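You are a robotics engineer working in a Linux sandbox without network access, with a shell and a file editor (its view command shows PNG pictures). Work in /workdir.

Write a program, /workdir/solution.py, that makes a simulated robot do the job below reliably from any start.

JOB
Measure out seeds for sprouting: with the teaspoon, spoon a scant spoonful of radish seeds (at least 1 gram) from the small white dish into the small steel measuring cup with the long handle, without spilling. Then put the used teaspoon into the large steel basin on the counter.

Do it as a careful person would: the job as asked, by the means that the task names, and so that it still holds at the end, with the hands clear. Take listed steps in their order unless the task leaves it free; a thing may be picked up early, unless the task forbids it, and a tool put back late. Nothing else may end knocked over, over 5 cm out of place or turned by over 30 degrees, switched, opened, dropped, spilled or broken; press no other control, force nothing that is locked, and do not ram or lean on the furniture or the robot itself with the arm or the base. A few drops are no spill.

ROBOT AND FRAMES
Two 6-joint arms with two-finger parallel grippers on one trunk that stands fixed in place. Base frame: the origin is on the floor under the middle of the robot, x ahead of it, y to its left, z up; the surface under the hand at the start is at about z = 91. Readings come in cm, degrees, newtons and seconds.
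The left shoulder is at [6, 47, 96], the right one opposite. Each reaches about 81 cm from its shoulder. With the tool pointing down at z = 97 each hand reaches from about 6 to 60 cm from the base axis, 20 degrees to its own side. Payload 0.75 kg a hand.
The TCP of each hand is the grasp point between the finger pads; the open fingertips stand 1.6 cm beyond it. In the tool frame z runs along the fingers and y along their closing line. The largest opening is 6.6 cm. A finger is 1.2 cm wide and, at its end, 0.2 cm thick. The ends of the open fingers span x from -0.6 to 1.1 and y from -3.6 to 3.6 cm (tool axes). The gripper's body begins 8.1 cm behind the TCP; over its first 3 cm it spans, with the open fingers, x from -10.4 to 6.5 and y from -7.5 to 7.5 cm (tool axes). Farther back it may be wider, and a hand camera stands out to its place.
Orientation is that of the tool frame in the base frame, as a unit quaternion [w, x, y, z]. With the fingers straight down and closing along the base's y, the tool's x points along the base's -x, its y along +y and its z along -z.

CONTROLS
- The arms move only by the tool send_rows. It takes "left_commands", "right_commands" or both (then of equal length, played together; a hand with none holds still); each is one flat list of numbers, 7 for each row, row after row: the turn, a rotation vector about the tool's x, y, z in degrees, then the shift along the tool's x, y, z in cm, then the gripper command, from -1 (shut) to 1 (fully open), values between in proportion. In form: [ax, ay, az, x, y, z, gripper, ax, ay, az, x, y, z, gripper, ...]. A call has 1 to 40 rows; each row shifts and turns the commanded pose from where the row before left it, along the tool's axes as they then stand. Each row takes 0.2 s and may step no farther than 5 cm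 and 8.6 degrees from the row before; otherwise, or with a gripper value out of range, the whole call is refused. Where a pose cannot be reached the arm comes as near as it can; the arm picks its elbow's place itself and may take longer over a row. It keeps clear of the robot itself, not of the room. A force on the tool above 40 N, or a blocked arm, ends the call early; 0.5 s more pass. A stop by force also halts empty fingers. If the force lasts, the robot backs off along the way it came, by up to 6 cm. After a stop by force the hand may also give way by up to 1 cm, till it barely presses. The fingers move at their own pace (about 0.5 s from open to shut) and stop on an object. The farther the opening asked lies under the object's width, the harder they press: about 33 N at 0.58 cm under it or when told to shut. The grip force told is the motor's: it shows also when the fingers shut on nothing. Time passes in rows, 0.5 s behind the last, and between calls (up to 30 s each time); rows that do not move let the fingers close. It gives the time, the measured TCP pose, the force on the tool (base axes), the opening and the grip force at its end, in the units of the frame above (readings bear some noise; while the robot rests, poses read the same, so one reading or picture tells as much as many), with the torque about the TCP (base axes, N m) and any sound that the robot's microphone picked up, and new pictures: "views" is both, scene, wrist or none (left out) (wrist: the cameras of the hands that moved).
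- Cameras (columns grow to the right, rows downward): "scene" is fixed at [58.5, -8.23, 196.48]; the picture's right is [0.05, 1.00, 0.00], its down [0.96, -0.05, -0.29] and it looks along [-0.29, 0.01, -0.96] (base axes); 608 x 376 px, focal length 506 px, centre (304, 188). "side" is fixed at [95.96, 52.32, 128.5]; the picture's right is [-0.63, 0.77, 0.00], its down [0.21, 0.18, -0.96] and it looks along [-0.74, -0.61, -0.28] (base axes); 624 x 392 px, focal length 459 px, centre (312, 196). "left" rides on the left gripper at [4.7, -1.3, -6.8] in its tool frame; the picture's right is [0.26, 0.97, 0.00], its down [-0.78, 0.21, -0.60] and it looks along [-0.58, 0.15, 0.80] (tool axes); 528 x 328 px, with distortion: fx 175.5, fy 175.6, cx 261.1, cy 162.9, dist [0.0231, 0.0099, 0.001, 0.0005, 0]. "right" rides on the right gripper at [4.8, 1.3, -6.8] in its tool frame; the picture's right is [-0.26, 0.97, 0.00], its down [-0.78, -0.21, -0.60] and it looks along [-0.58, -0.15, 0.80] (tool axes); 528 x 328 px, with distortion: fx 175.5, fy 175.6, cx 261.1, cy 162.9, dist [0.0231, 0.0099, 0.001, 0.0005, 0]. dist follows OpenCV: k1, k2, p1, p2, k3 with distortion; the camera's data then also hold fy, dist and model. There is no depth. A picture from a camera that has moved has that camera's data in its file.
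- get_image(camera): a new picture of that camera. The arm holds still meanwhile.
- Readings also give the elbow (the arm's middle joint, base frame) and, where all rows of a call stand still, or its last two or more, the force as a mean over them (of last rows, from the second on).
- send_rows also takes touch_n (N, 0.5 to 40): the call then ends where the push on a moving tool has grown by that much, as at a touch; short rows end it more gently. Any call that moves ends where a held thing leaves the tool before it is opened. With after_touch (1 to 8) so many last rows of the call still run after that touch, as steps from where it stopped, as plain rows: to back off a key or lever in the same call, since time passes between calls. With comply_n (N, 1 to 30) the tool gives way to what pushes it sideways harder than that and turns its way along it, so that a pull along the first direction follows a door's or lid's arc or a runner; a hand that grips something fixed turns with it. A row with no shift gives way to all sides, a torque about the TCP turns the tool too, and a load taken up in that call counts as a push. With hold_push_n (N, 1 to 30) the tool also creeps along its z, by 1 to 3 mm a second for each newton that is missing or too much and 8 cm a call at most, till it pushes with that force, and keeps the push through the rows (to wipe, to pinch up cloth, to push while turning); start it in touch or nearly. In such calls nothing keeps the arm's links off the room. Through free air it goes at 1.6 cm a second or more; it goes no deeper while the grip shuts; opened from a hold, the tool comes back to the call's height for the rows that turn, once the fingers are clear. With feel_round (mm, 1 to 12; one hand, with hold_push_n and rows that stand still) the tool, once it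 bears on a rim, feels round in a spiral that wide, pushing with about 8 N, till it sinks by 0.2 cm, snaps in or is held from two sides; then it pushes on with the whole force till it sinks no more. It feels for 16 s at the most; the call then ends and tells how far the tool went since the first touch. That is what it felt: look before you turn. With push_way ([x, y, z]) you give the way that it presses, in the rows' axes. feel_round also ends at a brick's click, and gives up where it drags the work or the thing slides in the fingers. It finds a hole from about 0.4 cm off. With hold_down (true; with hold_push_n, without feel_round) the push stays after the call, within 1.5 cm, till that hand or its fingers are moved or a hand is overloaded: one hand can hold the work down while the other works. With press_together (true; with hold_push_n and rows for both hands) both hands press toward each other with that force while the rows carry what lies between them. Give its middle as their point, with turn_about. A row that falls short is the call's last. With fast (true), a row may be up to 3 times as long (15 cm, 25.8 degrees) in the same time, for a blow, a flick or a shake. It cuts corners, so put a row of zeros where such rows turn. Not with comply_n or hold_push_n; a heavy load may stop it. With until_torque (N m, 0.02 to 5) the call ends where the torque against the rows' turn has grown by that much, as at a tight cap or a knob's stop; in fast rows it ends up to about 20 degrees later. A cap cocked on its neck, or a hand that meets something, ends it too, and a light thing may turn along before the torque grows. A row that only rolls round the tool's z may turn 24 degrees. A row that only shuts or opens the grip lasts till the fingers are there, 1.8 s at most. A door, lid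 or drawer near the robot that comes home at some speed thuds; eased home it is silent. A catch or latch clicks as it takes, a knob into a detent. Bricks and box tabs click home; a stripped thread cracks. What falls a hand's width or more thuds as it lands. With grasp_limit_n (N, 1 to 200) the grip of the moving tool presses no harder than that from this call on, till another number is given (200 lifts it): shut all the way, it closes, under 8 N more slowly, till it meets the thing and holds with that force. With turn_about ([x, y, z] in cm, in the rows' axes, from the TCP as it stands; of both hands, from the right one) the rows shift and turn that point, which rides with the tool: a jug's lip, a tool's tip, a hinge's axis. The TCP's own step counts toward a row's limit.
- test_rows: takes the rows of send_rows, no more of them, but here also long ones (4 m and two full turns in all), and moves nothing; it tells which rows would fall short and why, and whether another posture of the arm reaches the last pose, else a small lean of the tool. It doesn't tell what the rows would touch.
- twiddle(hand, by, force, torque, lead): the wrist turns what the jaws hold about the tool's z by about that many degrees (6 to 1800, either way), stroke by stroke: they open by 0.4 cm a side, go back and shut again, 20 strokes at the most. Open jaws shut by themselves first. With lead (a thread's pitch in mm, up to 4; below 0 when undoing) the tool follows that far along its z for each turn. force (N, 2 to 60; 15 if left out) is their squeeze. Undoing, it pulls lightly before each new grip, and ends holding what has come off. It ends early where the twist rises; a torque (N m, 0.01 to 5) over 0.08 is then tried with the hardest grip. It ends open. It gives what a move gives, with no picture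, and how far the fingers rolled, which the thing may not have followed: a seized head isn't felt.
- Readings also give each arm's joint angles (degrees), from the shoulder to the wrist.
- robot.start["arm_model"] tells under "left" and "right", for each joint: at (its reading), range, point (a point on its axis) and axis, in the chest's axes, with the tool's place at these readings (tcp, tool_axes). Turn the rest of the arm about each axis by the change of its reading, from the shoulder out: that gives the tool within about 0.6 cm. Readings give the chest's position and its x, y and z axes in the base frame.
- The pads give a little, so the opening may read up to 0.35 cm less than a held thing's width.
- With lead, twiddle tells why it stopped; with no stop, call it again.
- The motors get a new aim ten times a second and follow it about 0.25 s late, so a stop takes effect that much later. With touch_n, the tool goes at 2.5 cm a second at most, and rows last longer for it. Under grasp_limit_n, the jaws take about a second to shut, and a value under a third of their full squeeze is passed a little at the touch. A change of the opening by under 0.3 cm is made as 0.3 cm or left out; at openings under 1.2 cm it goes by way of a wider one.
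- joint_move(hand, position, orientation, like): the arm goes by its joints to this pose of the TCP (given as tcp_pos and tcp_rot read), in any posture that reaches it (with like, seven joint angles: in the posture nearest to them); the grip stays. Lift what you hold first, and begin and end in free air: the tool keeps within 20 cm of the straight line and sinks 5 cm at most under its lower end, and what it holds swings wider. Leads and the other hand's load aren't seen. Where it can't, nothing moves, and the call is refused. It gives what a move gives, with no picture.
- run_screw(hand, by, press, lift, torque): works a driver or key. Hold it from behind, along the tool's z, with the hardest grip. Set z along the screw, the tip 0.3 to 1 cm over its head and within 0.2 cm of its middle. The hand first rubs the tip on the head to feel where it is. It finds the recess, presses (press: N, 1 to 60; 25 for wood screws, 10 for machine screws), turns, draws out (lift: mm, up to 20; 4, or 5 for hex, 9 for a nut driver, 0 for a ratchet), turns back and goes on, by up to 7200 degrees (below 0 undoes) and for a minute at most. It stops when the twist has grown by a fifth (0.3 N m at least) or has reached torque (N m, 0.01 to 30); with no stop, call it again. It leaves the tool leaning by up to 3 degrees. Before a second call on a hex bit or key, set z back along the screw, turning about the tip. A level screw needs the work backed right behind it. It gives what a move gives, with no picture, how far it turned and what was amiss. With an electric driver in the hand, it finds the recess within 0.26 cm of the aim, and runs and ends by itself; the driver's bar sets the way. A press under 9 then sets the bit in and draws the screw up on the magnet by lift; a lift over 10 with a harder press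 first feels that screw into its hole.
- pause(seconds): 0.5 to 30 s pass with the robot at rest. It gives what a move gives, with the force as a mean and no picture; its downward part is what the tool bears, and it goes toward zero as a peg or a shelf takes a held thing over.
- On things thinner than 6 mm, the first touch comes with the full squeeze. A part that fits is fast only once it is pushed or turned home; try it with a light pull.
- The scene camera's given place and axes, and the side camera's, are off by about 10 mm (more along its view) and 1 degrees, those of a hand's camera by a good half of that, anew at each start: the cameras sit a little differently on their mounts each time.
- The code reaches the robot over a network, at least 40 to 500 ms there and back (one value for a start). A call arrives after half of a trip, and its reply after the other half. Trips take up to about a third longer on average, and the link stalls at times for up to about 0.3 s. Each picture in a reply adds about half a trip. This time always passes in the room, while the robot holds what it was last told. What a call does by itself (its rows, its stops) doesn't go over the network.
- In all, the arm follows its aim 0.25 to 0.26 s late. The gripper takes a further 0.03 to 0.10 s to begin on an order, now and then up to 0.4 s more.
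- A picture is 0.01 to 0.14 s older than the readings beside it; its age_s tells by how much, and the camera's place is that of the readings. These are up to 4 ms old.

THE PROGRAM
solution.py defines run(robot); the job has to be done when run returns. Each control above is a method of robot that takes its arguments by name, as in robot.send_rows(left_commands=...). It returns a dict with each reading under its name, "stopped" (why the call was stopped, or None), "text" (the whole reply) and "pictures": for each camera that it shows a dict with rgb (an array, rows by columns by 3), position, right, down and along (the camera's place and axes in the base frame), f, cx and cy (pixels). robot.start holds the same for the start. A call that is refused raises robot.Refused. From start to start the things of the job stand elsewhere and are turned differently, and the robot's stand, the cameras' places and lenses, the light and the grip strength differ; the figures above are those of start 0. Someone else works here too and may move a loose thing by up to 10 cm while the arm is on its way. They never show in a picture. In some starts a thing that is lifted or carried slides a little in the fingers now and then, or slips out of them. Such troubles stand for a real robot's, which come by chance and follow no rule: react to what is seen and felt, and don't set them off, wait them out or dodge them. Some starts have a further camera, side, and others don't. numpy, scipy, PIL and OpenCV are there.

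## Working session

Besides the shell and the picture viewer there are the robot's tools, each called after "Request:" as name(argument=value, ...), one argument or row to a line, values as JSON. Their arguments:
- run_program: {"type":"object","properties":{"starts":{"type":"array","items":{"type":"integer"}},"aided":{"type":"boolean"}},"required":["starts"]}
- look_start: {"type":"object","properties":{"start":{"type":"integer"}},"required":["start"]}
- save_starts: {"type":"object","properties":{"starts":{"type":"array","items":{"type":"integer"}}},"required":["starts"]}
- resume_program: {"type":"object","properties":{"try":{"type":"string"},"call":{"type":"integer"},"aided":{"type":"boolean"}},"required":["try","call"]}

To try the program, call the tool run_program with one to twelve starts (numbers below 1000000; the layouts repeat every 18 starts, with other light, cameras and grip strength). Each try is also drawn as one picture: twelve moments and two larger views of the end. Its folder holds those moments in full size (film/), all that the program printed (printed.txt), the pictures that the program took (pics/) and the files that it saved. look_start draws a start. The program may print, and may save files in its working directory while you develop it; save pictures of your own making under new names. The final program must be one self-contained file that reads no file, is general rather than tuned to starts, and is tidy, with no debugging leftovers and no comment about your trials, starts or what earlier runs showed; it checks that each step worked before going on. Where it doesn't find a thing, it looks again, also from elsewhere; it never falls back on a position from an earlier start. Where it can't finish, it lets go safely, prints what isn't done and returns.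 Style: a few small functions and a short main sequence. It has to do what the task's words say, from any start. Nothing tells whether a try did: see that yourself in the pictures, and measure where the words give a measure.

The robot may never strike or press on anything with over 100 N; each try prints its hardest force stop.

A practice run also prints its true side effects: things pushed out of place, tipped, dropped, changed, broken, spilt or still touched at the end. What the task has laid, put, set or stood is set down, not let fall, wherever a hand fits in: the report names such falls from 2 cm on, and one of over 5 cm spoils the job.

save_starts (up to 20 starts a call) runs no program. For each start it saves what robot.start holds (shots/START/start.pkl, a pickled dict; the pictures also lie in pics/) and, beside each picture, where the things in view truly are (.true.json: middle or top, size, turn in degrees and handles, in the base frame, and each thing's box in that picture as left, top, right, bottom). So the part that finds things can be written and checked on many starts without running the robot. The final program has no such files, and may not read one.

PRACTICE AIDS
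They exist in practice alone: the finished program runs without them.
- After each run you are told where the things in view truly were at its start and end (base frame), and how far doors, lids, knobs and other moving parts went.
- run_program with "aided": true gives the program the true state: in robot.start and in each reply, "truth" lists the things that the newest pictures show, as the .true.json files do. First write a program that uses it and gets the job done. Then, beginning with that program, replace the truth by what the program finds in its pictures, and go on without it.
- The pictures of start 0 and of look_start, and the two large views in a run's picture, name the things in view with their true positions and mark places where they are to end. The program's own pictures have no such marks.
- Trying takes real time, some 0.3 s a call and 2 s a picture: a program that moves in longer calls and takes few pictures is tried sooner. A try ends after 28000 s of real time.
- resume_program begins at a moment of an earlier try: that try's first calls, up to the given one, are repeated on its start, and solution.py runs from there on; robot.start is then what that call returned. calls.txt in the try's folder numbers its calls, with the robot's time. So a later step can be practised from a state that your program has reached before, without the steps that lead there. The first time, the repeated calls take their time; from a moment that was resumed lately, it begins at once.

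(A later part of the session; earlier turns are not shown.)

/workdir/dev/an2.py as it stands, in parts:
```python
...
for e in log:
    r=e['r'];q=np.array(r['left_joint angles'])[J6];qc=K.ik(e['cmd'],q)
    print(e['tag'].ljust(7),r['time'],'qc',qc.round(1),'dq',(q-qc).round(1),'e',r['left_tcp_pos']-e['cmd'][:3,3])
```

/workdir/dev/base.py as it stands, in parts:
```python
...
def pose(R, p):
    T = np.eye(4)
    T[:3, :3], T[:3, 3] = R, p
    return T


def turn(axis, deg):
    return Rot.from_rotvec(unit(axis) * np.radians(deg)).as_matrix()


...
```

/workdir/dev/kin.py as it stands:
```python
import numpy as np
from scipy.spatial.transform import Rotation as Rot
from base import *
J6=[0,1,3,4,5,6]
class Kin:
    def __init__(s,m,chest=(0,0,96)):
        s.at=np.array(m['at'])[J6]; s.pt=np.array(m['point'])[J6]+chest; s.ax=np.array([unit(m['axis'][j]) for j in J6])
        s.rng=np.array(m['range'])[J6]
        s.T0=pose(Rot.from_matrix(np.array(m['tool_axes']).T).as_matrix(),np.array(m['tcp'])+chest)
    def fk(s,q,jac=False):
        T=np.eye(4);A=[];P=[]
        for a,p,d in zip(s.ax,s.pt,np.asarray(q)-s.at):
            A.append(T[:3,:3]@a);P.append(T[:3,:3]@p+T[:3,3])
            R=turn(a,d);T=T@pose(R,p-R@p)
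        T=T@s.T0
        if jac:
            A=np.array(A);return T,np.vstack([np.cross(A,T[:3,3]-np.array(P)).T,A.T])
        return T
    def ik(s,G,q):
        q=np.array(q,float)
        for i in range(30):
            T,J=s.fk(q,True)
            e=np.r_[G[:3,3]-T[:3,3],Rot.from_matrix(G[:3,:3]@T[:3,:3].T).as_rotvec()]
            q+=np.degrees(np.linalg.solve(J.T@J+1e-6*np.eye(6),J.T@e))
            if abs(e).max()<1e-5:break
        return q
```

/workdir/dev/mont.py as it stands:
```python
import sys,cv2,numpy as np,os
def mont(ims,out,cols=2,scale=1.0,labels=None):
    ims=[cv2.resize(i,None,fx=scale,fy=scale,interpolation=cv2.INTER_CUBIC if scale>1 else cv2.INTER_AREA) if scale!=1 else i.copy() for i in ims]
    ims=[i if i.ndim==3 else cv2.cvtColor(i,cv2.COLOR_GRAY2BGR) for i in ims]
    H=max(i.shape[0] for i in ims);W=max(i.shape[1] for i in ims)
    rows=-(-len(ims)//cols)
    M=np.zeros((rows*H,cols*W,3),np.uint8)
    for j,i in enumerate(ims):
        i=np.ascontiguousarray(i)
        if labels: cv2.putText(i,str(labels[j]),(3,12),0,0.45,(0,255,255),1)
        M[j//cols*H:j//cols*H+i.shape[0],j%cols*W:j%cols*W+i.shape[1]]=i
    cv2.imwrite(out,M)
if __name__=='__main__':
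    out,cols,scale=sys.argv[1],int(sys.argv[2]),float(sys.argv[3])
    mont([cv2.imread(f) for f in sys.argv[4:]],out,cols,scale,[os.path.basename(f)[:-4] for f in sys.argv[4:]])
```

Request:
run_program(
  starts=[0,9,12],
  aided=true,
)

```text
start 0: the program ran to its end; ended at 56 s after 32 calls; force stops 0; side effects: none; picture: runs/004_start0/film.png
truly, at the start (base frame, cm): teaspoon middle [30.3, 8.4, 91.7], turned 60.0 degrees; radish seed dish middle [43.9, 13.3, 93.3], turned -117.0 degrees; measuring cup middle [52.2, 28.0, 93.6], turned 0.0 degrees; basin top [44.4, -14.9, 91.4], turned 1.0 degrees; kitchen scale tare button middle [56.8, -47.1, 92.9], slid to -0.0 (shut 0.0, open 0.2); steel basin middle [44.4, -14.9, 95.4], turned 1.0 degrees; kitchen scale middle [65.0, -41.0, 91.9], turned -86.0 degrees; seed cupboard drawer middle [47.8, -31.4, 78.0], slid to 0.0 (shut 0.0, open 47.5)
truly, at the end (base frame, cm): teaspoon middle [30.3, 8.4, 91.7], turned 60.0 degrees; radish seed dish middle [43.9, 13.3, 93.3], turned -117.0 degrees; measuring cup middle [52.2, 28.0, 93.6], turned 0.0 degrees; basin top [44.4, -14.9, 91.4], turned 1.0 degrees; rag middle [66.8, 33.2, 91.5], its own corners [[52.5, 40.9, 91.1], [62.4, 19.5, 91.1], [77.5, 23.9, 92.4], [58.6, 38.1, 91.4]], 61% lying open; radish seed pouch middle [77.0, 21.4, 97.3]; kitchen scale tare button middle [56.8, -47.1, 92.9], slid to -0.0 (shut 0.0, open 0.2); mesh lid middle [70.0, 0.0, 91.9], turned -90.0 degrees; steel basin middle [44.4, -14.9, 95.4], turned 1.0 degrees; kitchen scale middle [65.0, -41.0, 91.9], turned -86.0 degrees; seed cupboard drawer middle [47.8, -31.4, 78.0], slid to 0.0 (shut 0.0, open 47.5)
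truly, parts that move: kitchen scale tare button slides from 0 (shut) to 2 (open) mm: -0 at the start, -0 to -0 on the way, -0 at the end; seed cupboard drawer slides from 0 (shut) to 475 (open) mm: 0 at the start, 0 to 0 on the way, 0 at the end

start 9: the program ran to its end; ended at 68 s after 32 calls; force stops 0; side effects: none; picture: runs/004_start9/film.png
truly, at the start (base frame, cm): teaspoon middle [35.9, 14.9, 91.7], turned -81.0 degrees; radish seed dish middle [44.7, 20.4, 93.3], turned 2.0 degrees; measuring cup middle [52.2, 33.0, 93.6], turned 0.0 degrees; basin top [44.0, -13.0, 91.4], turned -90.0 degrees; kitchen scale tare button middle [56.8, -42.1, 92.9], slid to -0.0 (shut 0.0, open 0.2); steel basin middle [44.0, -13.0, 95.4], turned -90.0 degrees; kitchen scale middle [65.0, -36.0, 91.9], turned -86.0 degrees
truly, at the end (base frame, cm): teaspoon middle [35.9, 14.9, 91.7], turned -81.0 degrees; radish seed dish middle [44.7, 20.4, 93.3], turned 2.0 degrees; measuring cup middle [52.2, 33.0, 93.6], turned 0.0 degrees; basin top [44.0, -13.0, 91.4], turned -90.0 degrees; steel basin middle [44.0, -13.0, 95.4], turned -90.0 degrees; kitchen scale tare button middle [56.8, -42.1, 92.9], slid to -0.0 (shut 0.0, open 0.2); mesh lid middle [70.0, 5.0, 91.9], turned -90.0 degrees; rag middle [66.8, 38.2, 91.5], its own corners [[52.5, 45.9, 91.1], [62.4, 24.5, 91.1], [77.5, 28.9, 92.4], [58.6, 43.1, 91.4]], 61% lying open; radish seed pouch middle [77.0, 26.4, 97.3]; kitchen scale middle [65.0, -36.0, 91.9], turned -86.0 degrees
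truly, parts that move: kitchen scale tare button slides from 0 (shut) to 2 (open) mm: -0 at the start, -0 to -0 on the way, -0 at the end

start 12: the program ran to its end; ended at 55 s after 32 calls; force stops 0; side effects: none; picture: runs/004_start12/film.png
truly, at the start (base frame, cm): teaspoon middle [36.7, 13.0, 91.7], turned 66.0 degrees; radish seed dish middle [48.7, 19.0, 93.3], turned 170.0 degrees; measuring cup middle [52.2, 33.0, 93.6], turned 0.0 degrees; basin top [42.4, -11.8, 91.4], turned -89.0 degrees; kitchen scale tare button middle [56.8, -42.1, 92.9], slid to -0.0 (shut 0.0, open 0.2); steel basin middle [42.4, -11.8, 95.4], turned -89.0 degrees; kitchen scale middle [65.0, -36.0, 91.9], turned -86.0 degrees
truly, at the end (base frame, cm): teaspoon middle [36.7, 13.0, 91.7], turned 66.0 degrees; radish seed dish middle [48.7, 19.0, 93.3], turned 170.0 degrees; measuring cup middle [52.2, 33.0, 93.6], turned 0.0 degrees; basin top [42.4, -11.8, 91.4], turned -89.0 degrees; steel basin middle [42.4, -11.8, 95.4], turned -89.0 degrees; mesh lid middle [70.0, 5.0, 91.9], turned -90.0 degrees; kitchen scale tare button middle [56.8, -42.1, 92.9], slid to -0.0 (shut 0.0, open 0.2); rag middle [66.8, 38.2, 91.5], its own corners [[52.5, 45.9, 91.1], [62.4, 24.5, 91.1], [77.5, 28.9, 92.4], [58.6, 43.1, 91.4]], 61% lying open; radish seed pouch middle [77.0, 26.4, 97.3]; kitchen scale middle [65.0, -36.0, 91.9], turned -86.0 degrees
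truly, parts that move: kitchen scale tare button slides from 0 (shut) to 2 (open) mm: -0 at the start, -0 to -0 on the way, -0 at the end
```

```bash
cd /workdir; ls runs; ls runs/004_start0/pics | wc -l
```

```text
002_start0
003_start0
004_start0
004_start12
004_start9
72
```

```bash
cd /workdir/dev; cat > cam.py <<'E'
import numpy as np,cv2,pickle
from kin import *
np.set_printoptions(precision=2,suppress=True,linewidth=200)
class Cam:
    def __init__(s,p):
        s.rgb=p['rgb'];s.f=np.array([p['f'],p.get('fy',p['f'])]);s.c=np.array([p['cx'],p['cy']])
        s.dist=np.array(p.get('dist',np.zeros(5)),float)
        s.T=pose(Rot.from_matrix(np.array([p['right'],p['down'],p['along']]).T).as_matrix(),p['position'])
        s.T0=s.T.copy()
    def px(s,P,T=None):
        T=s.T if T is None else T
        X=(np.asarray(P,float)-T[:3,3])@T[:3,:3]
        z=np.maximum(X[...,2],1e-3)
        x=np.clip(X[...,0]/z,-5,5);y=np.clip(X[...,1]/z,-5,5);r=x*x+y*y
        k1,k2,p1,p2,k3=s.dist;g=1+r*(k1+r*(k2+r*k3))
        return np.stack([x*g+2*p1*x*y+p2*(r+2*x*x),y*g+p1*(r+2*y*y)+2*p2*x*y],-1)*s.f+s.c
    def ray(s,uv):
        K=np.array([[s.f[0],0,s.c[0]],[0,s.f[1],s.c[1]],[0,0,1]])
        n=cv2.undistortPointsIter(np.asarray(uv,float).reshape(-1,1,2),K,s.dist,None,None,(3,30,1e-8)).reshape(-1,2)
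        return np.c_[n,np.ones(len(n))]
    def onz(s,uv,z):
        d=s.ray(uv)@s.T[:3,:3].T
        return s.T[:3,3]+d*((z-s.T[2,3])/d[:,2:])
    def ortho(s,x0,x1,y0,y1,z,res,img=None):
        X,Y=np.meshgrid(np.arange(x0,x1,res),np.arange(y0,y1,res),indexing='ij')
        uv=s.px(np.stack([X,Y,np.full_like(X,z)],-1)).astype(np.float32)
        return cv2.remap(s.rgb if img is None else img,uv[...,0],uv[...,1],cv2.INTER_LINEAR)
def tcp(r,side='left'):
    w,x,y,z=r[side+'_tcp_rot'];return pose(Rot.from_quat([x,y,z,w]).as_matrix(),r[side+'_tcp_pos'])
E
python3 -c "
from cam import *;from mont import mont
st,log=pickle.load(open('../runs/004_start0/log.pkl','rb'))
cs=[Cam(st['pictures']['scene'])]+[Cam(e['r']['pictures']['left']) for e in log[::3]]
ims=[]
for c in cs:
    o=np.ascontiguousarray(c.ortho(20,65,-10,40,91,0.15)[...,::-1]);ims.append(o)
mont(ims,'../pics/m.png',4,1)"
```

```text
(no output)
```

View /workdir/pics/m.png

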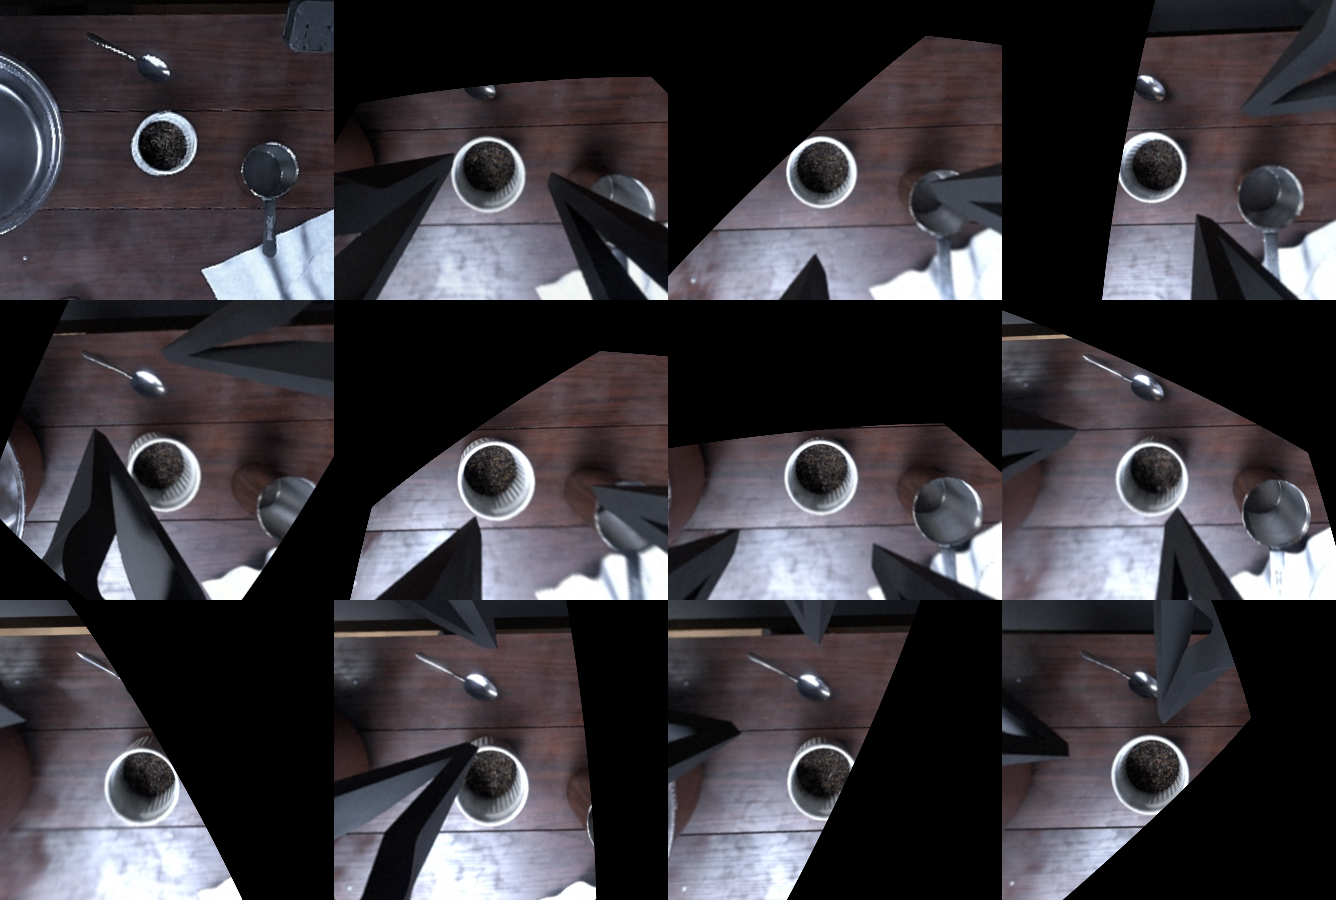

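```bash
cd /workdir/dev; cat > ba.py <<'E'
import sys
from cam import *
from scipy.optimize import least_squares
from scipy.sparse import lil_matrix
from scipy.ndimage import map_coordinates
from mont import mont
def fmask():
    m=np.full((328,528),255,np.uint8)
    cv2.fillPoly(m,[np.array([(0,112),(215,95),(215,135),(110,328),(0,328)]),np.array([(300,125),(528,205),(528,328),(322,328),(295,152)])],0)
    m[:2]=0;m[-2:]=0;m[:,:2]=0;m[:,-2:]=0
    return m
def edges(c,ctr,r,z,pol,span,n=72,blue=True):
    a=np.arange(n)*2*np.pi/n;u=np.c_[np.cos(a),np.sin(a),0*a]
    C=np.array([ctr[0],ctr[1],z]);p=c.px(C+u*r);t=np.roll(p,-1,0)-np.roll(p,1,0)
    nn=np.c_[t[:,1],-t[:,0]];nn/=np.linalg.norm(nn,axis=1)[:,None]+1e-9
    nn*=np.sign(((c.px(C+u*r*1.05)-p)*nn).sum(1))[:,None]
    s=np.arange(-span,span+.01,.25);S=p[:,None]+nn[:,None]*s[:,None]
    g=c.rgb.mean(2);v=map_coordinates(g,[S[...,1],S[...,0]],order=3,mode='nearest')
    ok=map_coordinates(FM,[S[...,1],S[...,0]],order=0).min(1)>0
    d=np.gradient(v,axis=1)*4*pol;k=d.argmax(1);ok&=(k>0)&(k<len(s)-1)&(d.max(1)>12)
    return S[np.arange(n),k][ok],u[ok]
FM=fmask()
def run(path):
    st,log=pickle.load(open(path+'/log.pkl','rb'))
    T={t['name']:t for t in st['truth']}
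    D=np.array(T['radish seed dish']['centre']);S=np.array(T['teaspoon']['centre']);C=np.array(T['measuring cup']['centre'])-[4.35,0,0];B=np.array(T['basin']['top'])
    cs=[Cam(e['r']['pictures']['left']) for e in log];N=len(cs)
    res=0.12;x0,x1,y0,y1=C[0]-24,C[0]+25,-10,55
    X,Y=np.meshgrid(np.arange(x0,x1,res),np.arange(y0,y1,res),indexing='ij')
    par=np.zeros(6*N+2);par[-2:]=[4.45,95.45]
    def poses(par): return [pose(Rot.from_rotvec(par[6*i:6*i+3]).as_matrix()@c.T0[:3,:3],c.T0[:3,3]+par[6*i+3:6*i+6]) for i,c in enumerate(cs)]
    # coarse shift from dish
    sh=[]
    for c in cs:
        o=c.ortho(D[0]-9,D[0]+9,D[1]-9,D[1]+9,95.5,.1).min(2).astype(np.float32)
        k=np.zeros((101,101),np.float32);cv2.circle(k,(50,50),42,1,4);m=cv2.matchTemplate(o,k,cv2.TM_CCOEFF_NORMED)
        i,j=np.unravel_index(m.argmax(),m.shape);sh.append([(i+50)*.1-9,(j+50)*.1-9])
    sh=np.median(sh,0);par[3:-2:6]=-sh[0];par[4:-2:6]=-sh[1]
    for it,(sr,span) in enumerate([(9,8),(4,4),(3,2.5)]):
        for c,P in zip(cs,poses(par)):c.T=P
        O=[];M=[]
        for c in cs:
            m=FM.copy();a=np.linspace(0,6.3,40)
            for ctr,r,h in((D,5.3,4.8),(C,4.8,5.4),(B,14,9),(C+[8,0,0],4,5.4)):
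                P=np.array([[ctr[0]+r*np.cos(t),ctr[1]+r*np.sin(t),z] for t in a for z in(91,91+h)])
                P=P[((P-c.T[:3,3])@c.T[:3,2])>1]
                if len(P)>2: cv2.fillConvexPoly(m,cv2.convexHull(c.px(P).astype(np.int32)),0)
            g=np.log(c.ortho(x0,x1,y0,y1,91,res).astype(np.float32).mean(2)+10)
            mm=(c.ortho(x0,x1,y0,y1,91,res,m)>250)&(np.hypot(X-c.T[0,3],Y-c.T[1,3])<30)
            ya=np.radians(T['teaspoon']['yaw']);mm&=~((abs((X-S[0])*np.cos(ya)+(Y-S[1])*np.sin(ya))<8)&(abs(-(X-S[0])*np.sin(ya)+(Y-S[1])*np.cos(ya))<2.7))
            O.append(cv2.GaussianBlur(g,(0,0),.8)-cv2.GaussianBlur(g,(0,0),3));M.append(cv2.erode(mm.astype(np.uint8),np.ones((45,45),np.uint8),borderValue=0))
        obs=[];h=18
        for i in range(30,X.shape[0]-30,22):
            for j in range(30,X.shape[1]-30,22):
                vis=[k for k in range(N) if M[k][i,j]]
                if len(vis)<2:continue
                for a in vis:
                    for b in np.random.permutation(vis)[:3]:
                        if a==b:continue
                        m=cv2.matchTemplate(O[b][i-h-sr:i+h+sr+1,j-h-sr:j+h+sr+1],O[a][i-h:i+h+1,j-h:j+h+1],cv2.TM_CCOEFF_NORMED)
                        u,v=np.unravel_index(m.argmax(),m.shape)
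                        if m.max()<.55 or min(u,v)==0 or max(u,v)==2*sr:continue
                        g=np.array([m[u+1,v]-m[u-1,v],m[u,v+1]-m[u,v-1]])/2;hxy=(m[u+1,v+1]+m[u-1,v-1]-m[u+1,v-1]-m[u-1,v+1])/4
                        H=-np.array([[m[u+1,v]+m[u-1,v]-2*m[u,v],hxy],[hxy,m[u,v+1]+m[u,v-1]-2*m[u,v]]])
                        w,V=np.linalg.eigh(H)
                        if w[0]<=1e-3:continue
                        d=np.linalg.solve(H,g)
                        if abs(d).max()>1:continue
                        d=(d+[u-sr,v-sr])*res;P=np.array([X[i,j],Y[i,j],91])
                        obs.append((a,b,cs[a].ray(cs[a].px(P))[0],cs[b].ray(cs[b].px(P+[*d,0]))[0],(V*np.sqrt(np.minimum(w/.15,1))).T))
        A,Bi,RA,RB,W=[np.array(x) for x in zip(*obs)]
        E=[]
        for k,c in enumerate(cs):
            p,u=edges(c,D,par[-2],par[-1],-1,span)
            if len(p):
                keep=((c.T[:3,3]-D)@u.T)<4.0
                if keep.sum()>10:E+=[(k,r) for r in c.ray(p[keep])]
        EK,ER=[np.array(x) for x in zip(*E)]
        def f(par):
            P=np.array(poses(par))
            def hit(k,r,z):
                d=np.einsum('nij,nj->ni',P[k,:3,:3],r);return P[k,:2,3]+d[:,:2]*((z-P[k,2,3])/d[:,2])[:,None]
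            e=np.einsum('nij,nj->ni',W,hit(A,RA,91)-hit(Bi,RB,91)).ravel()/.03
            g=(np.linalg.norm(hit(EK,ER,par[-1])-D[:2],axis=1)-par[-2])/.04
            return np.r_[e,g,(par[:-2].reshape(-1,6)/[.3,.3,.3,5,5,5]).ravel(),(par[-2]-4.45)/.002]
        n=len(f(par));Sp=lil_matrix((n,len(par)),dtype=int)
        for k in range(N):
            rows=np.nonzero(np.repeat((A==k)|(Bi==k),2))[0];rows=np.r_[rows,2*len(A)+np.nonzero(EK==k)[0],2*len(A)+len(EK)+6*k+np.arange(6)]
            Sp[rows[:,None],np.arange(6*k,6*k+6)[None]]=1
        Sp[2*len(A):,-2:]=1
        o=least_squares(f,par,jac_sparsity=Sp,loss='soft_l1',x_scale='jac',max_nfev=60,tr_options=dict(atol=1e-10,btol=1e-10));par=o.x
        print(it,len(A),len(EK),np.median(abs(o.fun[:2*len(A)])),np.median(abs(o.fun[2*len(A):2*len(A)+len(EK)])),par[-2:])
    for c,P in zip(cs,poses(par)):c.T=P
    # yaw gauge from plank seams, which run along y
    mos=np.nanmedian(np.array([np.where(cv2.dilate(m,np.ones((35,35),np.uint8))>0,o_,np.nan) for o_,m in zip(O,M)]),0)
    ok=~np.isnan(mos);best=[]
    for a in np.arange(-8,8,.05):
        t=((X*np.cos(np.radians(a))+Y*np.sin(np.radians(a)))[ok]/res);t-=t.min();b=np.bincount(t.astype(int),mos[ok]);best.append(((b**2).sum(),a))
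    a=max(best)[1];print('yaw',a)
    R=turn([0,0,1],-a);G=pose(R,D-R@D)
    for c in cs:c.T=G@c.T
    pickle.dump([c.T for c in cs],open(path.rstrip('/').split('/')[-1]+'_ba.pkl','wb'))
    for c,e in zip(cs,log):
        Tt=tcp(e['r']);Tr=c.T@np.linalg.inv(c.T0)@Tt
        print(np.array(e['r']['left_joint angles'])[J6].round(0),'rot',np.degrees(Rot.from_matrix(c.T[:3,:3]@c.T0[:3,:3].T).as_rotvec()).round(1),'tcp',(Tr-Tt)[:3,3])
if __name__=='__main__': run(sys.argv[1])
E
time python3 ba.py ../runs/004_start0 2>&1 | grep -v -i warn
```

```text
  mos=np.nanmedian(np.array([np.where(cv2.dilate(m,np.ones((35,35),np.uint8))>0,o_,np.nan) for o_,m in zip(O,M)]),0)
0 892 939 0.318223058415377 0.4131786435120244 [ 4.45 95.62]
1 1135 1005 0.267490597064317 0.31327906569666997 [ 4.45 95.63]
2 1137 1021 0.27199862677649983 0.2641932877247122 [ 4.45 95.65]
yaw 3.44999999999996
[ 42.  34.  43.   4. 110.  33.] rot [-1.6  1.8 -0.3] tcp [-0.21  0.49  0.55]
[ 44.  33.  48.  13. 110.  50.] rot [-1.8  1.7 -0.4] tcp [-0.06  0.41  0.72]
[ 58.   4.  86. -21.  71.  80.] rot [0.3 1.5 0.5] tcp [-0.52  0.45 -0.05]
[ 38.  23.  48.  -0. 100.  67.] rot [-1.1  1.5 -0.5] tcp [-0.52  0.48  0.37]
[ 48.  30.  40. -20. 113.  81.] rot [-0.6  2.3 -0.4] tcp [-0.52  0.25  0.23]
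[ 42.  21.  66. -21.  96.  94.] rot [-0.3  2.3  0.3] tcp [-0.76  0.04  0.1 ]
[27. 11. 74. 16. 87. 93.] rot [-1.5  0.8 -0.2] tcp [-0.52  0.28  0.58]
[ 48.  19.  68.   7.  90. 129.] rot [-0.6  2.  -0. ] tcp [-0.03  0.07  0.54]
[ 49.  19.  57. -10. 100. 108.] rot [-0.5  2.  -0.3] tcp [-0.46  0.22  0.3 ]
[42. 18. 69. 24. 89. 92.] rot [-1.6  1.2 -0.1] tcp [0.04 0.3  0.84]
[ 41.  24.  59.  28. 104.  87.] rot [-2.   0.5 -0.3] tcp [-0.1   0.3   0.82]
[ 43.  25.  56.  13. 103.  76.] rot [-1.6  1.4 -0.4] tcp [-0.18  0.32  0.72]
[ 50.  30.  50. -16. 101.  66.] rot [-0.5  2.  -0.1] tcp [-0.49  0.36  0.26]
[ 43.  27.  47.  -9. 114.  49.] rot [-1.7  2.4 -0.4] tcp [-0.39  0.44  0.48]
[ 49.  35.  32. -13. 120.  43.] rot [-0.9  2.  -0.6] tcp [-0.37  0.35  0.33]
[45. 20. 58. -4. 87. 35.] rot [-0.8  1.5 -0.2] tcp [-0.4   0.62  0.27]
[ 47.   9.  78. -16.  71.  28.] rot [-0.3  1.7  0.3] tcp [-0.49  0.62  0.01]
[ 39.  26.  51.  15. 103.  12.] rot [-1.9  1.4 -0.5] tcp [-0.09  0.65  0.59]
[44. 19. 59.  4. 97.  5.] rot [-1.5  1.8 -0.5] tcp [-0.2   0.6   0.45]
[45. 15. 72. -2. 81. -4.] rot [-1.1  1.9 -0. ] tcp [-0.21  0.58  0.29]
[ 48.  28.  45.  -8. 105. -14.] rot [-1.   2.1 -0.4] tcp [-0.11  0.55  0.3 ]
[ 51.   0.  88.  -3.  63. -22.] rot [-0.8  1.1  0.2] tcp [-0.31  0.68  0.04]
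[ 45.  20.  66.   2.  86. -35.] rot [-1.3  2.  -0.1] tcp [-0.01  0.55  0.35]
[ 57.  28.  48. -17. 108. -36.] rot [-0.7  2.8 -0.1] tcp [-0.    0.46  0.31]
[ 60.  35.  44. -20. 121. -47.] rot [-0.5  3.4  0.3] tcp [0.13 0.13 0.41]
[ 40.  17.  65.  11.  82. -72.] rot [-1.3  1.7 -0.4] tcp [0.09 0.63 0.39]
[ 36.  20.  56.  27.  96. -80.] rot [-1.8  1.1 -0.9] tcp [0.29 0.63 0.52]
[ 62.  25.  51. -17. 108. -72.] rot [ 0.   2.9 -0. ] tcp [0.11 0.17 0.32]
[ 49.  17.  73.  -6.  81. -90.] rot [-0.5  2.4  0. ] tcp [0.1  0.34 0.33]
[ 52.  13.  71.  -7.  83. -97.] rot [-0.2  2.6  0. ] tcp [0.09 0.33 0.38]
[ 58.  12.  85. -24.  67. -93.] rot [0.6 2.5 0.9] tcp [0.05 0.46 0.22]
[  47.   14.   77.  -32.   82. -124.] rot [0.  2.8 1.1] tcp [-0.44  0.32  0.03]
real	0m13.477s
user	0m12.826s
sys	0m0.849s
```

```bash
cd /workdir/dev; for s in 9 12; do python3 ba.py ../runs/004_start$s 2>&1 | grep -v -i warn | sed -n '4,5p;6~5p'; done; cat > fit.py <<'E'
from cam import *
from scipy.optimize import least_squares
def feats(K,q,dq):
    T,J=K.fk(q,True)
    # gravity levers
    Tq=np.eye(4);A=[];P=[]
    for a,p,d in zip(K.ax,K.pt,q-K.at):
        A.append(Tq[:3,:3]@a);P.append(Tq[:3,:3]@p+Tq[:3,3]);R=turn(a,d);Tq=Tq@pose(R,p-R@p)
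    ms=[(1,.8,(P[1]+P[2])/2),(2,.7,(P[2]+P[4])/2),(5,.9,(T@[-1.5,0,-12,1])[:3])]
    tau=np.array([sum(m*A[j]@np.cross(c-P[j],[0,0,-.098]) for k,m,c in ms if k>=j) for j in range(6)])
    return tau
for name in ['004_start0','004_start9','004_start12']:
    st,log=pickle.load(open('../runs/'+name+'/log.pkl','rb'));Ts=pickle.load(open(name+'_ba.pkl','rb'))
    K=Kin(st['arm_model']['left'])
    Q=[K.ik(tcp(e['r']),np.array(e['r']['left_joint angles'])[J6]) for e in log]
    QC=[K.ik(e['cmd'],q) for e,q in zip(log,Q)]
    M=np.linalg.inv(tcp(log[0]['r']))@Cam(log[0]['r']['pictures']['left']).T0
    dQ=np.diff([K.at]+Q,axis=0);TAU=[feats(K,q,0) for q in Q]
    print(name,'ikdiff',np.abs(np.array(Q)-[np.array(e['r']['left_joint angles'])[J6] for e in log]).max(0))
    blocks=dict(off=6,cam=6,comp=6,base=6,dir=6,gs=6,gain=6)
    for use in (['off'],['off','cam'],['off','cam','comp'],['off','cam','base'],['off','cam','comp','base'],['off','cam','comp','base','dir'],['off','cam','comp','base','gs'],['off','cam','comp','base','gain']):
        def split(x): 
            d={k:np.zeros(6) for k in blocks};d.update({k:x[6*i:6*i+6] for i,k in enumerate(use)});return d
        def P(v): return pose(Rot.from_rotvec(np.radians(v[:3])).as_matrix(),v[3:])
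        def res(x):
            d=split(x);o=[]
            for q,T,tau,dq in zip(Q,Ts,TAU,dQ):
                G=P(d['base'])@K.fk(q+d['off']+d['comp']*tau+d['dir']*np.sign(dq)+d['gs']*np.tanh(tau/.03)+d['gain']*(q-K.at)/100)@M@P(d['cam'])
                o.append(np.r_[np.degrees(Rot.from_matrix(G[:3,:3]@T[:3,:3].T).as_rotvec()),(G-T)[:3,3]])
            return np.array(o)
        o=least_squares(lambda x:np.r_[(res(x)/[.2,.2,.2,.07,.07,.07]).ravel(),x/2],np.zeros(6*len(use)),loss='soft_l1')
        print(' ',use,res(o.x).std(0))
        if use[-1] in('base','gs') and 'comp' in use:print('      ',{k:split(o.x)[k] for k in use})
E
python3 fit.py
```

```text
2 1568 1274 0.24717478805569473 0.53981705534909 [ 4.45 95.57]
yaw -0.7500000000000258
[ 34.  26.  56.   2. 106.  25.] rot [ 0.1 -1.8  1.7] tcp [-0.21 -0.19 -0.39]
[ 35.  15.  75. -21.  91.  89.] rot [-0.1 -2.   0.9] tcp [-0.39 -0.35 -0.17]
[ 32.  23.  60.  27. 108.  78.] rot [ 0.1 -1.7  2. ] tcp [-0.49 -0.41 -0.5 ]
[ 42.  24.  53. -13. 107.  28.] rot [-0.  -2.   1.3] tcp [-0.23 -0.32 -0.24]
[ 41.  28.  55. -18. 112. -21.] rot [-0.  -2.   1.1] tcp [-0.05 -0.25 -0.28]
[ 29.   4.  84.  26.  77. -86.] rot [ 0.  -1.4  2.2] tcp [ 0.04 -0.44 -0.27]
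[  44.    9.   80.   -7.   77. -114.] rot [-0.7 -1.9  1.3] tcp [-0.02 -0.66 -0.15]
2 991 1002 0.2581792563821527 0.34959562277778744 [ 4.45 95.57]
yaw 0.09999999999997122
[ 34.  37.  38.   2. 113.  25.] rot [-0.9  1.  -0.9] tcp [ 0.65  0.42 -0.1 ]
[ 36.  16.  74. -22.  91.  89.] rot [-0.3  1.5  0. ] tcp [ 0.    0.91 -0.05]
[ 32.  28.  53.  27. 110.  81.] rot [-1.1  0.1 -1.2] tcp [ 0.11  0.91 -0.2 ]
[35. 20. 58. -1. 86. 26.] rot [-0.4  0.6 -0.6] tcp [ 0.58  0.4  -0.08]
[ 35.  22.  55.   6. 102. -23.] rot [-1.1  0.8 -0.8] tcp [ 0.46 -0.26 -0.06]
[ 35.  26.  60.   6.  92. -75.] rot [-1.3  1.  -0.5] tcp [-0.15 -0.42  0.14]
[  38.   16.   74.    1.   80. -121.] rot [-1.1  1.3 -0.3] tcp [-0.72 -0.14 -0.11]
004_start0 ikdiff [0.09 0.13 0.19 0.13 0.16 0.16]
  ['off'] [0.37 0.38 0.12 0.3  0.24 0.13]
  ['off', 'cam'] [0.29 0.31 0.09 0.11 0.08 0.06]
  ['off', 'cam', 'comp'] [0.28 0.31 0.09 0.11 0.08 0.05]
  ['off', 'cam', 'base'] [0.15 0.18 0.07 0.08 0.06 0.05]
  ['off', 'cam', 'comp', 'base'] [0.14 0.18 0.07 0.08 0.06 0.04]
       {'off': array([-1.39,  0.21, -0.67,  2.09,  1.05, -1.03]), 'cam': array([-0.28, -0.78,  0.59,  0.36,  0.11, -0.6 ]), 'comp': array([-0.  ,  0.01,  0.18, -0.16, -0.58,  0.22]), 'base': array([-0.41, -0.25,  0.69,  0.47, -1.52, -0.01])}
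  ['off', 'cam', 'comp', 'base', 'dir'] [0.14 0.18 0.07 0.08 0.06 0.04]
  ['off', 'cam', 'comp', 'base', 'gs'] [0.14 0.18 0.07 0.08 0.06 0.04]
       {'off': array([-1.38,  0.1 , -0.37,  2.09,  1.05, -1.03]), 'cam': array([-0.28, -0.79,  0.59,  0.36,  0.11, -0.6 ]), 'comp': array([-0.  ,  0.01,  0.19, -0.1 , -0.59, -0.01]), 'base': array([-0.39, -0.24,  0.7 ,  0.45, -1.49, -0.02]), 'gs': array([-0.  ,  0.1 , -0.37, -0.02, -0.  ,  0.02])}
  ['off', 'cam', 'comp', 'base', 'gain'] [0.14 0.17 0.07 0.08 0.06 0.04]
004_start9 ikdiff [0.07 0.14 0.27 0.11 0.21 0.14]
  ['off'] [0.33 0.39 0.3  0.18 0.16 0.1 ]
  ['off', 'cam'] [0.38 0.44 0.18 0.09 0.12 0.1 ]
  ['off', 'cam', 'comp'] [0.5  0.32 0.17 0.09 0.11 0.06]
  ['off', 'cam', 'base'] [0.15 0.13 0.08 0.06 0.05 0.03]
  ['off', 'cam', 'comp', 'base'] [0.13 0.14 0.08 0.06 0.05 0.03]
       {'off': array([-0.15, -0.41,  0.44, -0.61, -1.36,  0.51]), 'cam': array([ 0.17,  0.43, -0.33,  0.1 , -0.03,  0.04]), 'comp': array([-0.  ,  0.01, -0.13, -0.25, -0.14,  0.2 ]), 'base': array([ 0.44, -0.15,  0.41, -0.3 ,  0.12, -0.82])}
  ['off', 'cam', 'comp', 'base', 'dir'] [0.13 0.13 0.08 0.05 0.05 0.03]
  ['off', 'cam', 'comp', 'base', 'gs'] [0.12 0.14 0.08 0.06 0.05 0.03]
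       {'off': array([-0.16, -0.21,  0.3 , -0.61, -1.36,  0.52]), 'cam': array([ 0.16,  0.43, -0.33,  0.1 , -0.03,  0.04]), 'comp': array([ 0.  ,  0.01, -0.16, -0.33,  0.07, -0.09]), 'base': array([ 0.43, -0.16,  0.4 , -0.28,  0.1 , -0.82]), 'gs': array([ 0.  , -0.21,  0.3 ,  0.02, -0.04,  0.02])}
  ['off', 'cam', 'comp', 'base', 'gain'] [0.12 0.14 0.08 0.06 0.05 0.03]
004_start12 ikdiff [0.06 0.14 0.21 0.12 0.16 0.14]
  ['off'] [0.79 0.9  0.19 0.51 0.62 0.17]
  ['off', 'cam'] [0.78 0.87 0.14 0.34 0.32 0.06]
  ['off', 'cam', 'comp'] [0.78 0.87 0.14 0.34 0.32 0.06]
  ['off', 'cam', 'base'] [0.78 0.87 0.09 0.34 0.3  0.06]
  ['off', 'cam', 'comp', 'base'] [0.76 0.88 0.09 0.34 0.3  0.06]
       {'off': array([-0.51, -0.65,  0.44,  1.75,  0.91, -0.55]), 'cam': array([-0.29, -0.13,  0.58,  0.11,  0.57,  0.38]), 'comp': array([ 0.  , -0.01, -0.09, -0.25, -0.35, -0.54]), 'base': array([ 0.39, -0.06,  0.17,  0.5 ,  0.67, -0.9 ])}
  ['off', 'cam', 'comp', 'base', 'dir'] [0.76 0.88 0.09 0.34 0.3  0.06]
  ['off', 'cam', 'comp', 'base', 'gs'] [0.76 0.88 0.09 0.34 0.3  0.06]
       {'off': array([-0.5 , -0.32,  0.27,  1.75,  0.9 , -0.55]), 'cam': array([-0.31, -0.14,  0.57,  0.11,  0.57,  0.38]), 'comp': array([-0.  , -0.01, -0.12,  0.18, -0.21,  0.09]), 'base': array([ 0.41, -0.04,  0.18,  0.47,  0.71, -0.9 ]), 'gs': array([ 0.  , -0.32,  0.27, -0.09, -0.02, -0.06])}
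  ['off', 'cam', 'comp', 'base', 'gain'] [0.76 0.87 0.08 0.34 0.3  0.05]
```

```bash
cd /workdir/dev; cat > geo.py <<'E'
from ba import *
def load(name):
    st,log=pickle.load(open('../runs/'+name+'/log.pkl','rb'));Ts=pickle.load(open(name+'_ba.pkl','rb'))
    cs=[Cam(e['r']['pictures']['left']) for e in log]
    for c,T in zip(cs,Ts):c.T=T
    return cs,{t['name']:t for t in st['truth']}
if __name__=='__main__':
  for name in ['004_start0','004_start9','004_start12']:
    cs,T=load(name)
    D=np.array(T['radish seed dish']['centre']);C=np.array(T['measuring cup']['centre'])-[4.35,0,0]
    for lab,ctr,r,z,pol in(('seeds',D,3.5,93,1),('cup in',C,3.7,96.1,1),('cup out',C,3.9,96.1,-1)):
        x=np.array([ctr[0],ctr[1],r,z])
        for span in(5,3,2):
            E=[]
            for c in cs:
                p,u=edges(c,x,x[2],x[3],pol,span)
                if len(p):
                    k=((c.T[:3,3]-ctr)@u.T)<4
                    if k.sum()>8:E.append((c,p[k]))
            o=least_squares(lambda x:np.concatenate([np.linalg.norm(c.onz(p,x[3])[:,:2]-x[:2],axis=1)-x[2] for c,p in E]),x,loss='cauchy',f_scale=.04);x=o.x
        print(name,lab,x,ctr[:2],np.median(abs(o.fun)))
  ims=[]
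  for name in ['004_start0','004_start9']:
    cs,T=load(name)
    S=np.array(T['teaspoon']['centre']);ya=T['teaspoon']['yaw'];G=pose(turn([0,0,1],ya),[S[0],S[1],91])
    for c in cs:
        c.T=np.linalg.inv(G)@c.T
        p=c.px(np.array([[x,y,.7] for x in np.linspace(-7,7,15) for y in(-1,1)]))
        if map_coordinates(FM,[p[:,1],p[:,0]],order=0).min()==0:continue
        o=np.ascontiguousarray(c.ortho(-8,8,-2.5,2.5,0.9,.033).transpose(1,0,2)[...,::-1])
        for x in range(-7,8): cv2.line(o,(int((x+8)/.033),0),(int((x+8)/.033),8),(0,255,0))
        cv2.putText(o,str(c.T[:3,3].round(0)),(5,140),0,.45,(0,255,255));ims.append(o)
  mont(ims[:21],'../pics/m.png',3)
E
python3 geo.py
```

```text
004_start0 seeds [43.86 13.3   3.74 92.37] [43.9 13.3] 0.03547087475646804
004_start0 cup in [47.6  28.    3.81 95.76] [47.85 28.  ] 0.047300687773807804
004_start0 cup out [47.56 28.02  4.03 96.1 ] [47.85 28.  ] 0.03701599331183836
004_start9 seeds [44.66 20.44  3.75 92.34] [44.7 20.4] 0.03142389607515339
004_start9 cup in [48.   33.09  3.84 95.82] [47.85 33.  ] 0.05833957975399917
004_start9 cup out [47.83 33.12  4.05 96.05] [47.85 33.  ] 0.04217300962855086
004_start12 seeds [48.7  19.02  3.76 92.31] [48.7 19. ] 0.035483671596007405
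004_start12 cup in [48.06 32.96  3.86 95.83] [47.85 33.  ] 0.047019466065804316
004_start12 cup out [47.96 32.99  4.   96.14] [47.85 33.  ] 0.04323772270743298
```

View /workdir/pics/m.png

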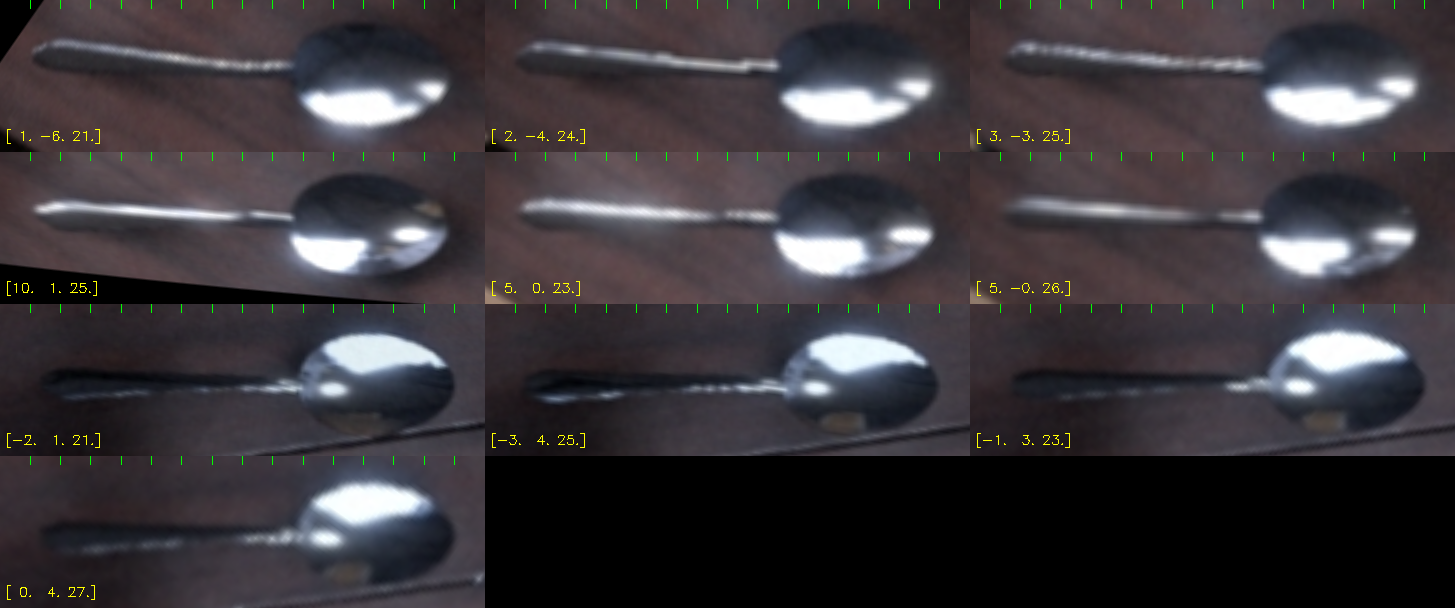

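```bash
cd /workdir/dev; cat > fit2.py <<'E'
from cam import *
from scipy.optimize import least_squares
from mont import mont
def P(v): return pose(Rot.from_rotvec(np.radians(v[:3])).as_matrix(),v[3:])
CAL={}
for name in ['004_start0','004_start9','004_start12']:
    st,log=pickle.load(open('../runs/'+name+'/log.pkl','rb'));Ts=pickle.load(open(name+'_ba.pkl','rb'))
    K=Kin(st['arm_model']['left'])
    Q=[K.ik(tcp(e['r']),np.array(e['r']['left_joint angles'])[J6]) for e in log]
    M=np.linalg.inv(tcp(log[0]['r']))@Cam(log[0]['r']['pictures']['left']).T0
    def res(x):
        o=[]
        for q,T in zip(Q,Ts):
            G=P(x[12:])@K.fk(q+x[:6])@M@P(x[6:12])
            o.append(np.r_[np.degrees(Rot.from_matrix(G[:3,:3]@T[:3,:3].T).as_rotvec()),(G-T)[:3,3]])
        return np.array(o)
    x=least_squares(lambda x:np.r_[(res(x)/[.2,.2,.2,.07,.07,.07]).ravel(),x/np.repeat([1.5,1.5,.5,.5,1,2],3)],np.zeros(18),loss='cauchy').x
    print(name,x.round(3).tolist());CAL[name]=(K,M,x)
print(M.round(4).tolist())
K,M,x=CAL['004_start0']
log=pickle.load(open('../runs/002_start0/log.pkl','rb'));ims=[]
for e in log:
    if e['tag'] in 'gh':
        c=Cam(e['r']['pictures']['left']);q=K.ik(tcp(e['r']),np.array(e['r']['left_joint angles'])[J6])
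        G=pose(turn([0,0,1],60)@np.array([[0,1,0],[0,0,-1],[-1,0,0]]),[30.3,8.4,91])
        c.T=np.linalg.inv(G)@P(x[12:])@K.fk(q+x[:6])@M@P(x[6:12]);print(c.T[:3,3])
        r=.0125;o=np.ascontiguousarray(c.ortho(-3,1.5,-8,8,0.3,r)[...,::-1])
        for u in range(-7,8):
            for v in np.arange(0,2.1,.5):cv2.circle(o,(int((u+8)/r),int((3-v)/r)),2,(0,255,0),-1)
        ims.append(o)
mont(ims,'../pics/m.png',1)
E
python3 fit2.py
```

```text
004_start0 [-1.819, 0.342, 0.056, 2.079, 1.001, -1.857, -0.292, -0.285, -0.085, 0.288, 0.082, -0.555, -0.519, -0.366, 0.252, 0.328, -1.677, 0.101]
004_start9 [-0.359, -0.197, -0.04, -0.627, -1.361, 0.92, 0.149, 0.165, 0.005, 0.131, -0.051, 0.081, 0.355, -0.267, 0.216, -0.273, -0.012, -0.704]
004_start12 [-0.641, -0.565, 0.139, 1.764, 0.872, -1.073, -0.336, 0.138, 0.227, 0.068, 0.535, 0.418, 0.282, -0.185, 0.132, 0.659, 0.437, -0.762]
[[0.2579, -0.7751, -0.5768, 4.7193], [0.9662, 0.2076, 0.153, -1.3114], [0.0011, -0.5967, 0.8025, -6.8058], [0.0, 0.0, 0.0, 1.0]]
[-12.43  -0.96  -4.71]
[ -6.73  -0.75 -10.66]
```

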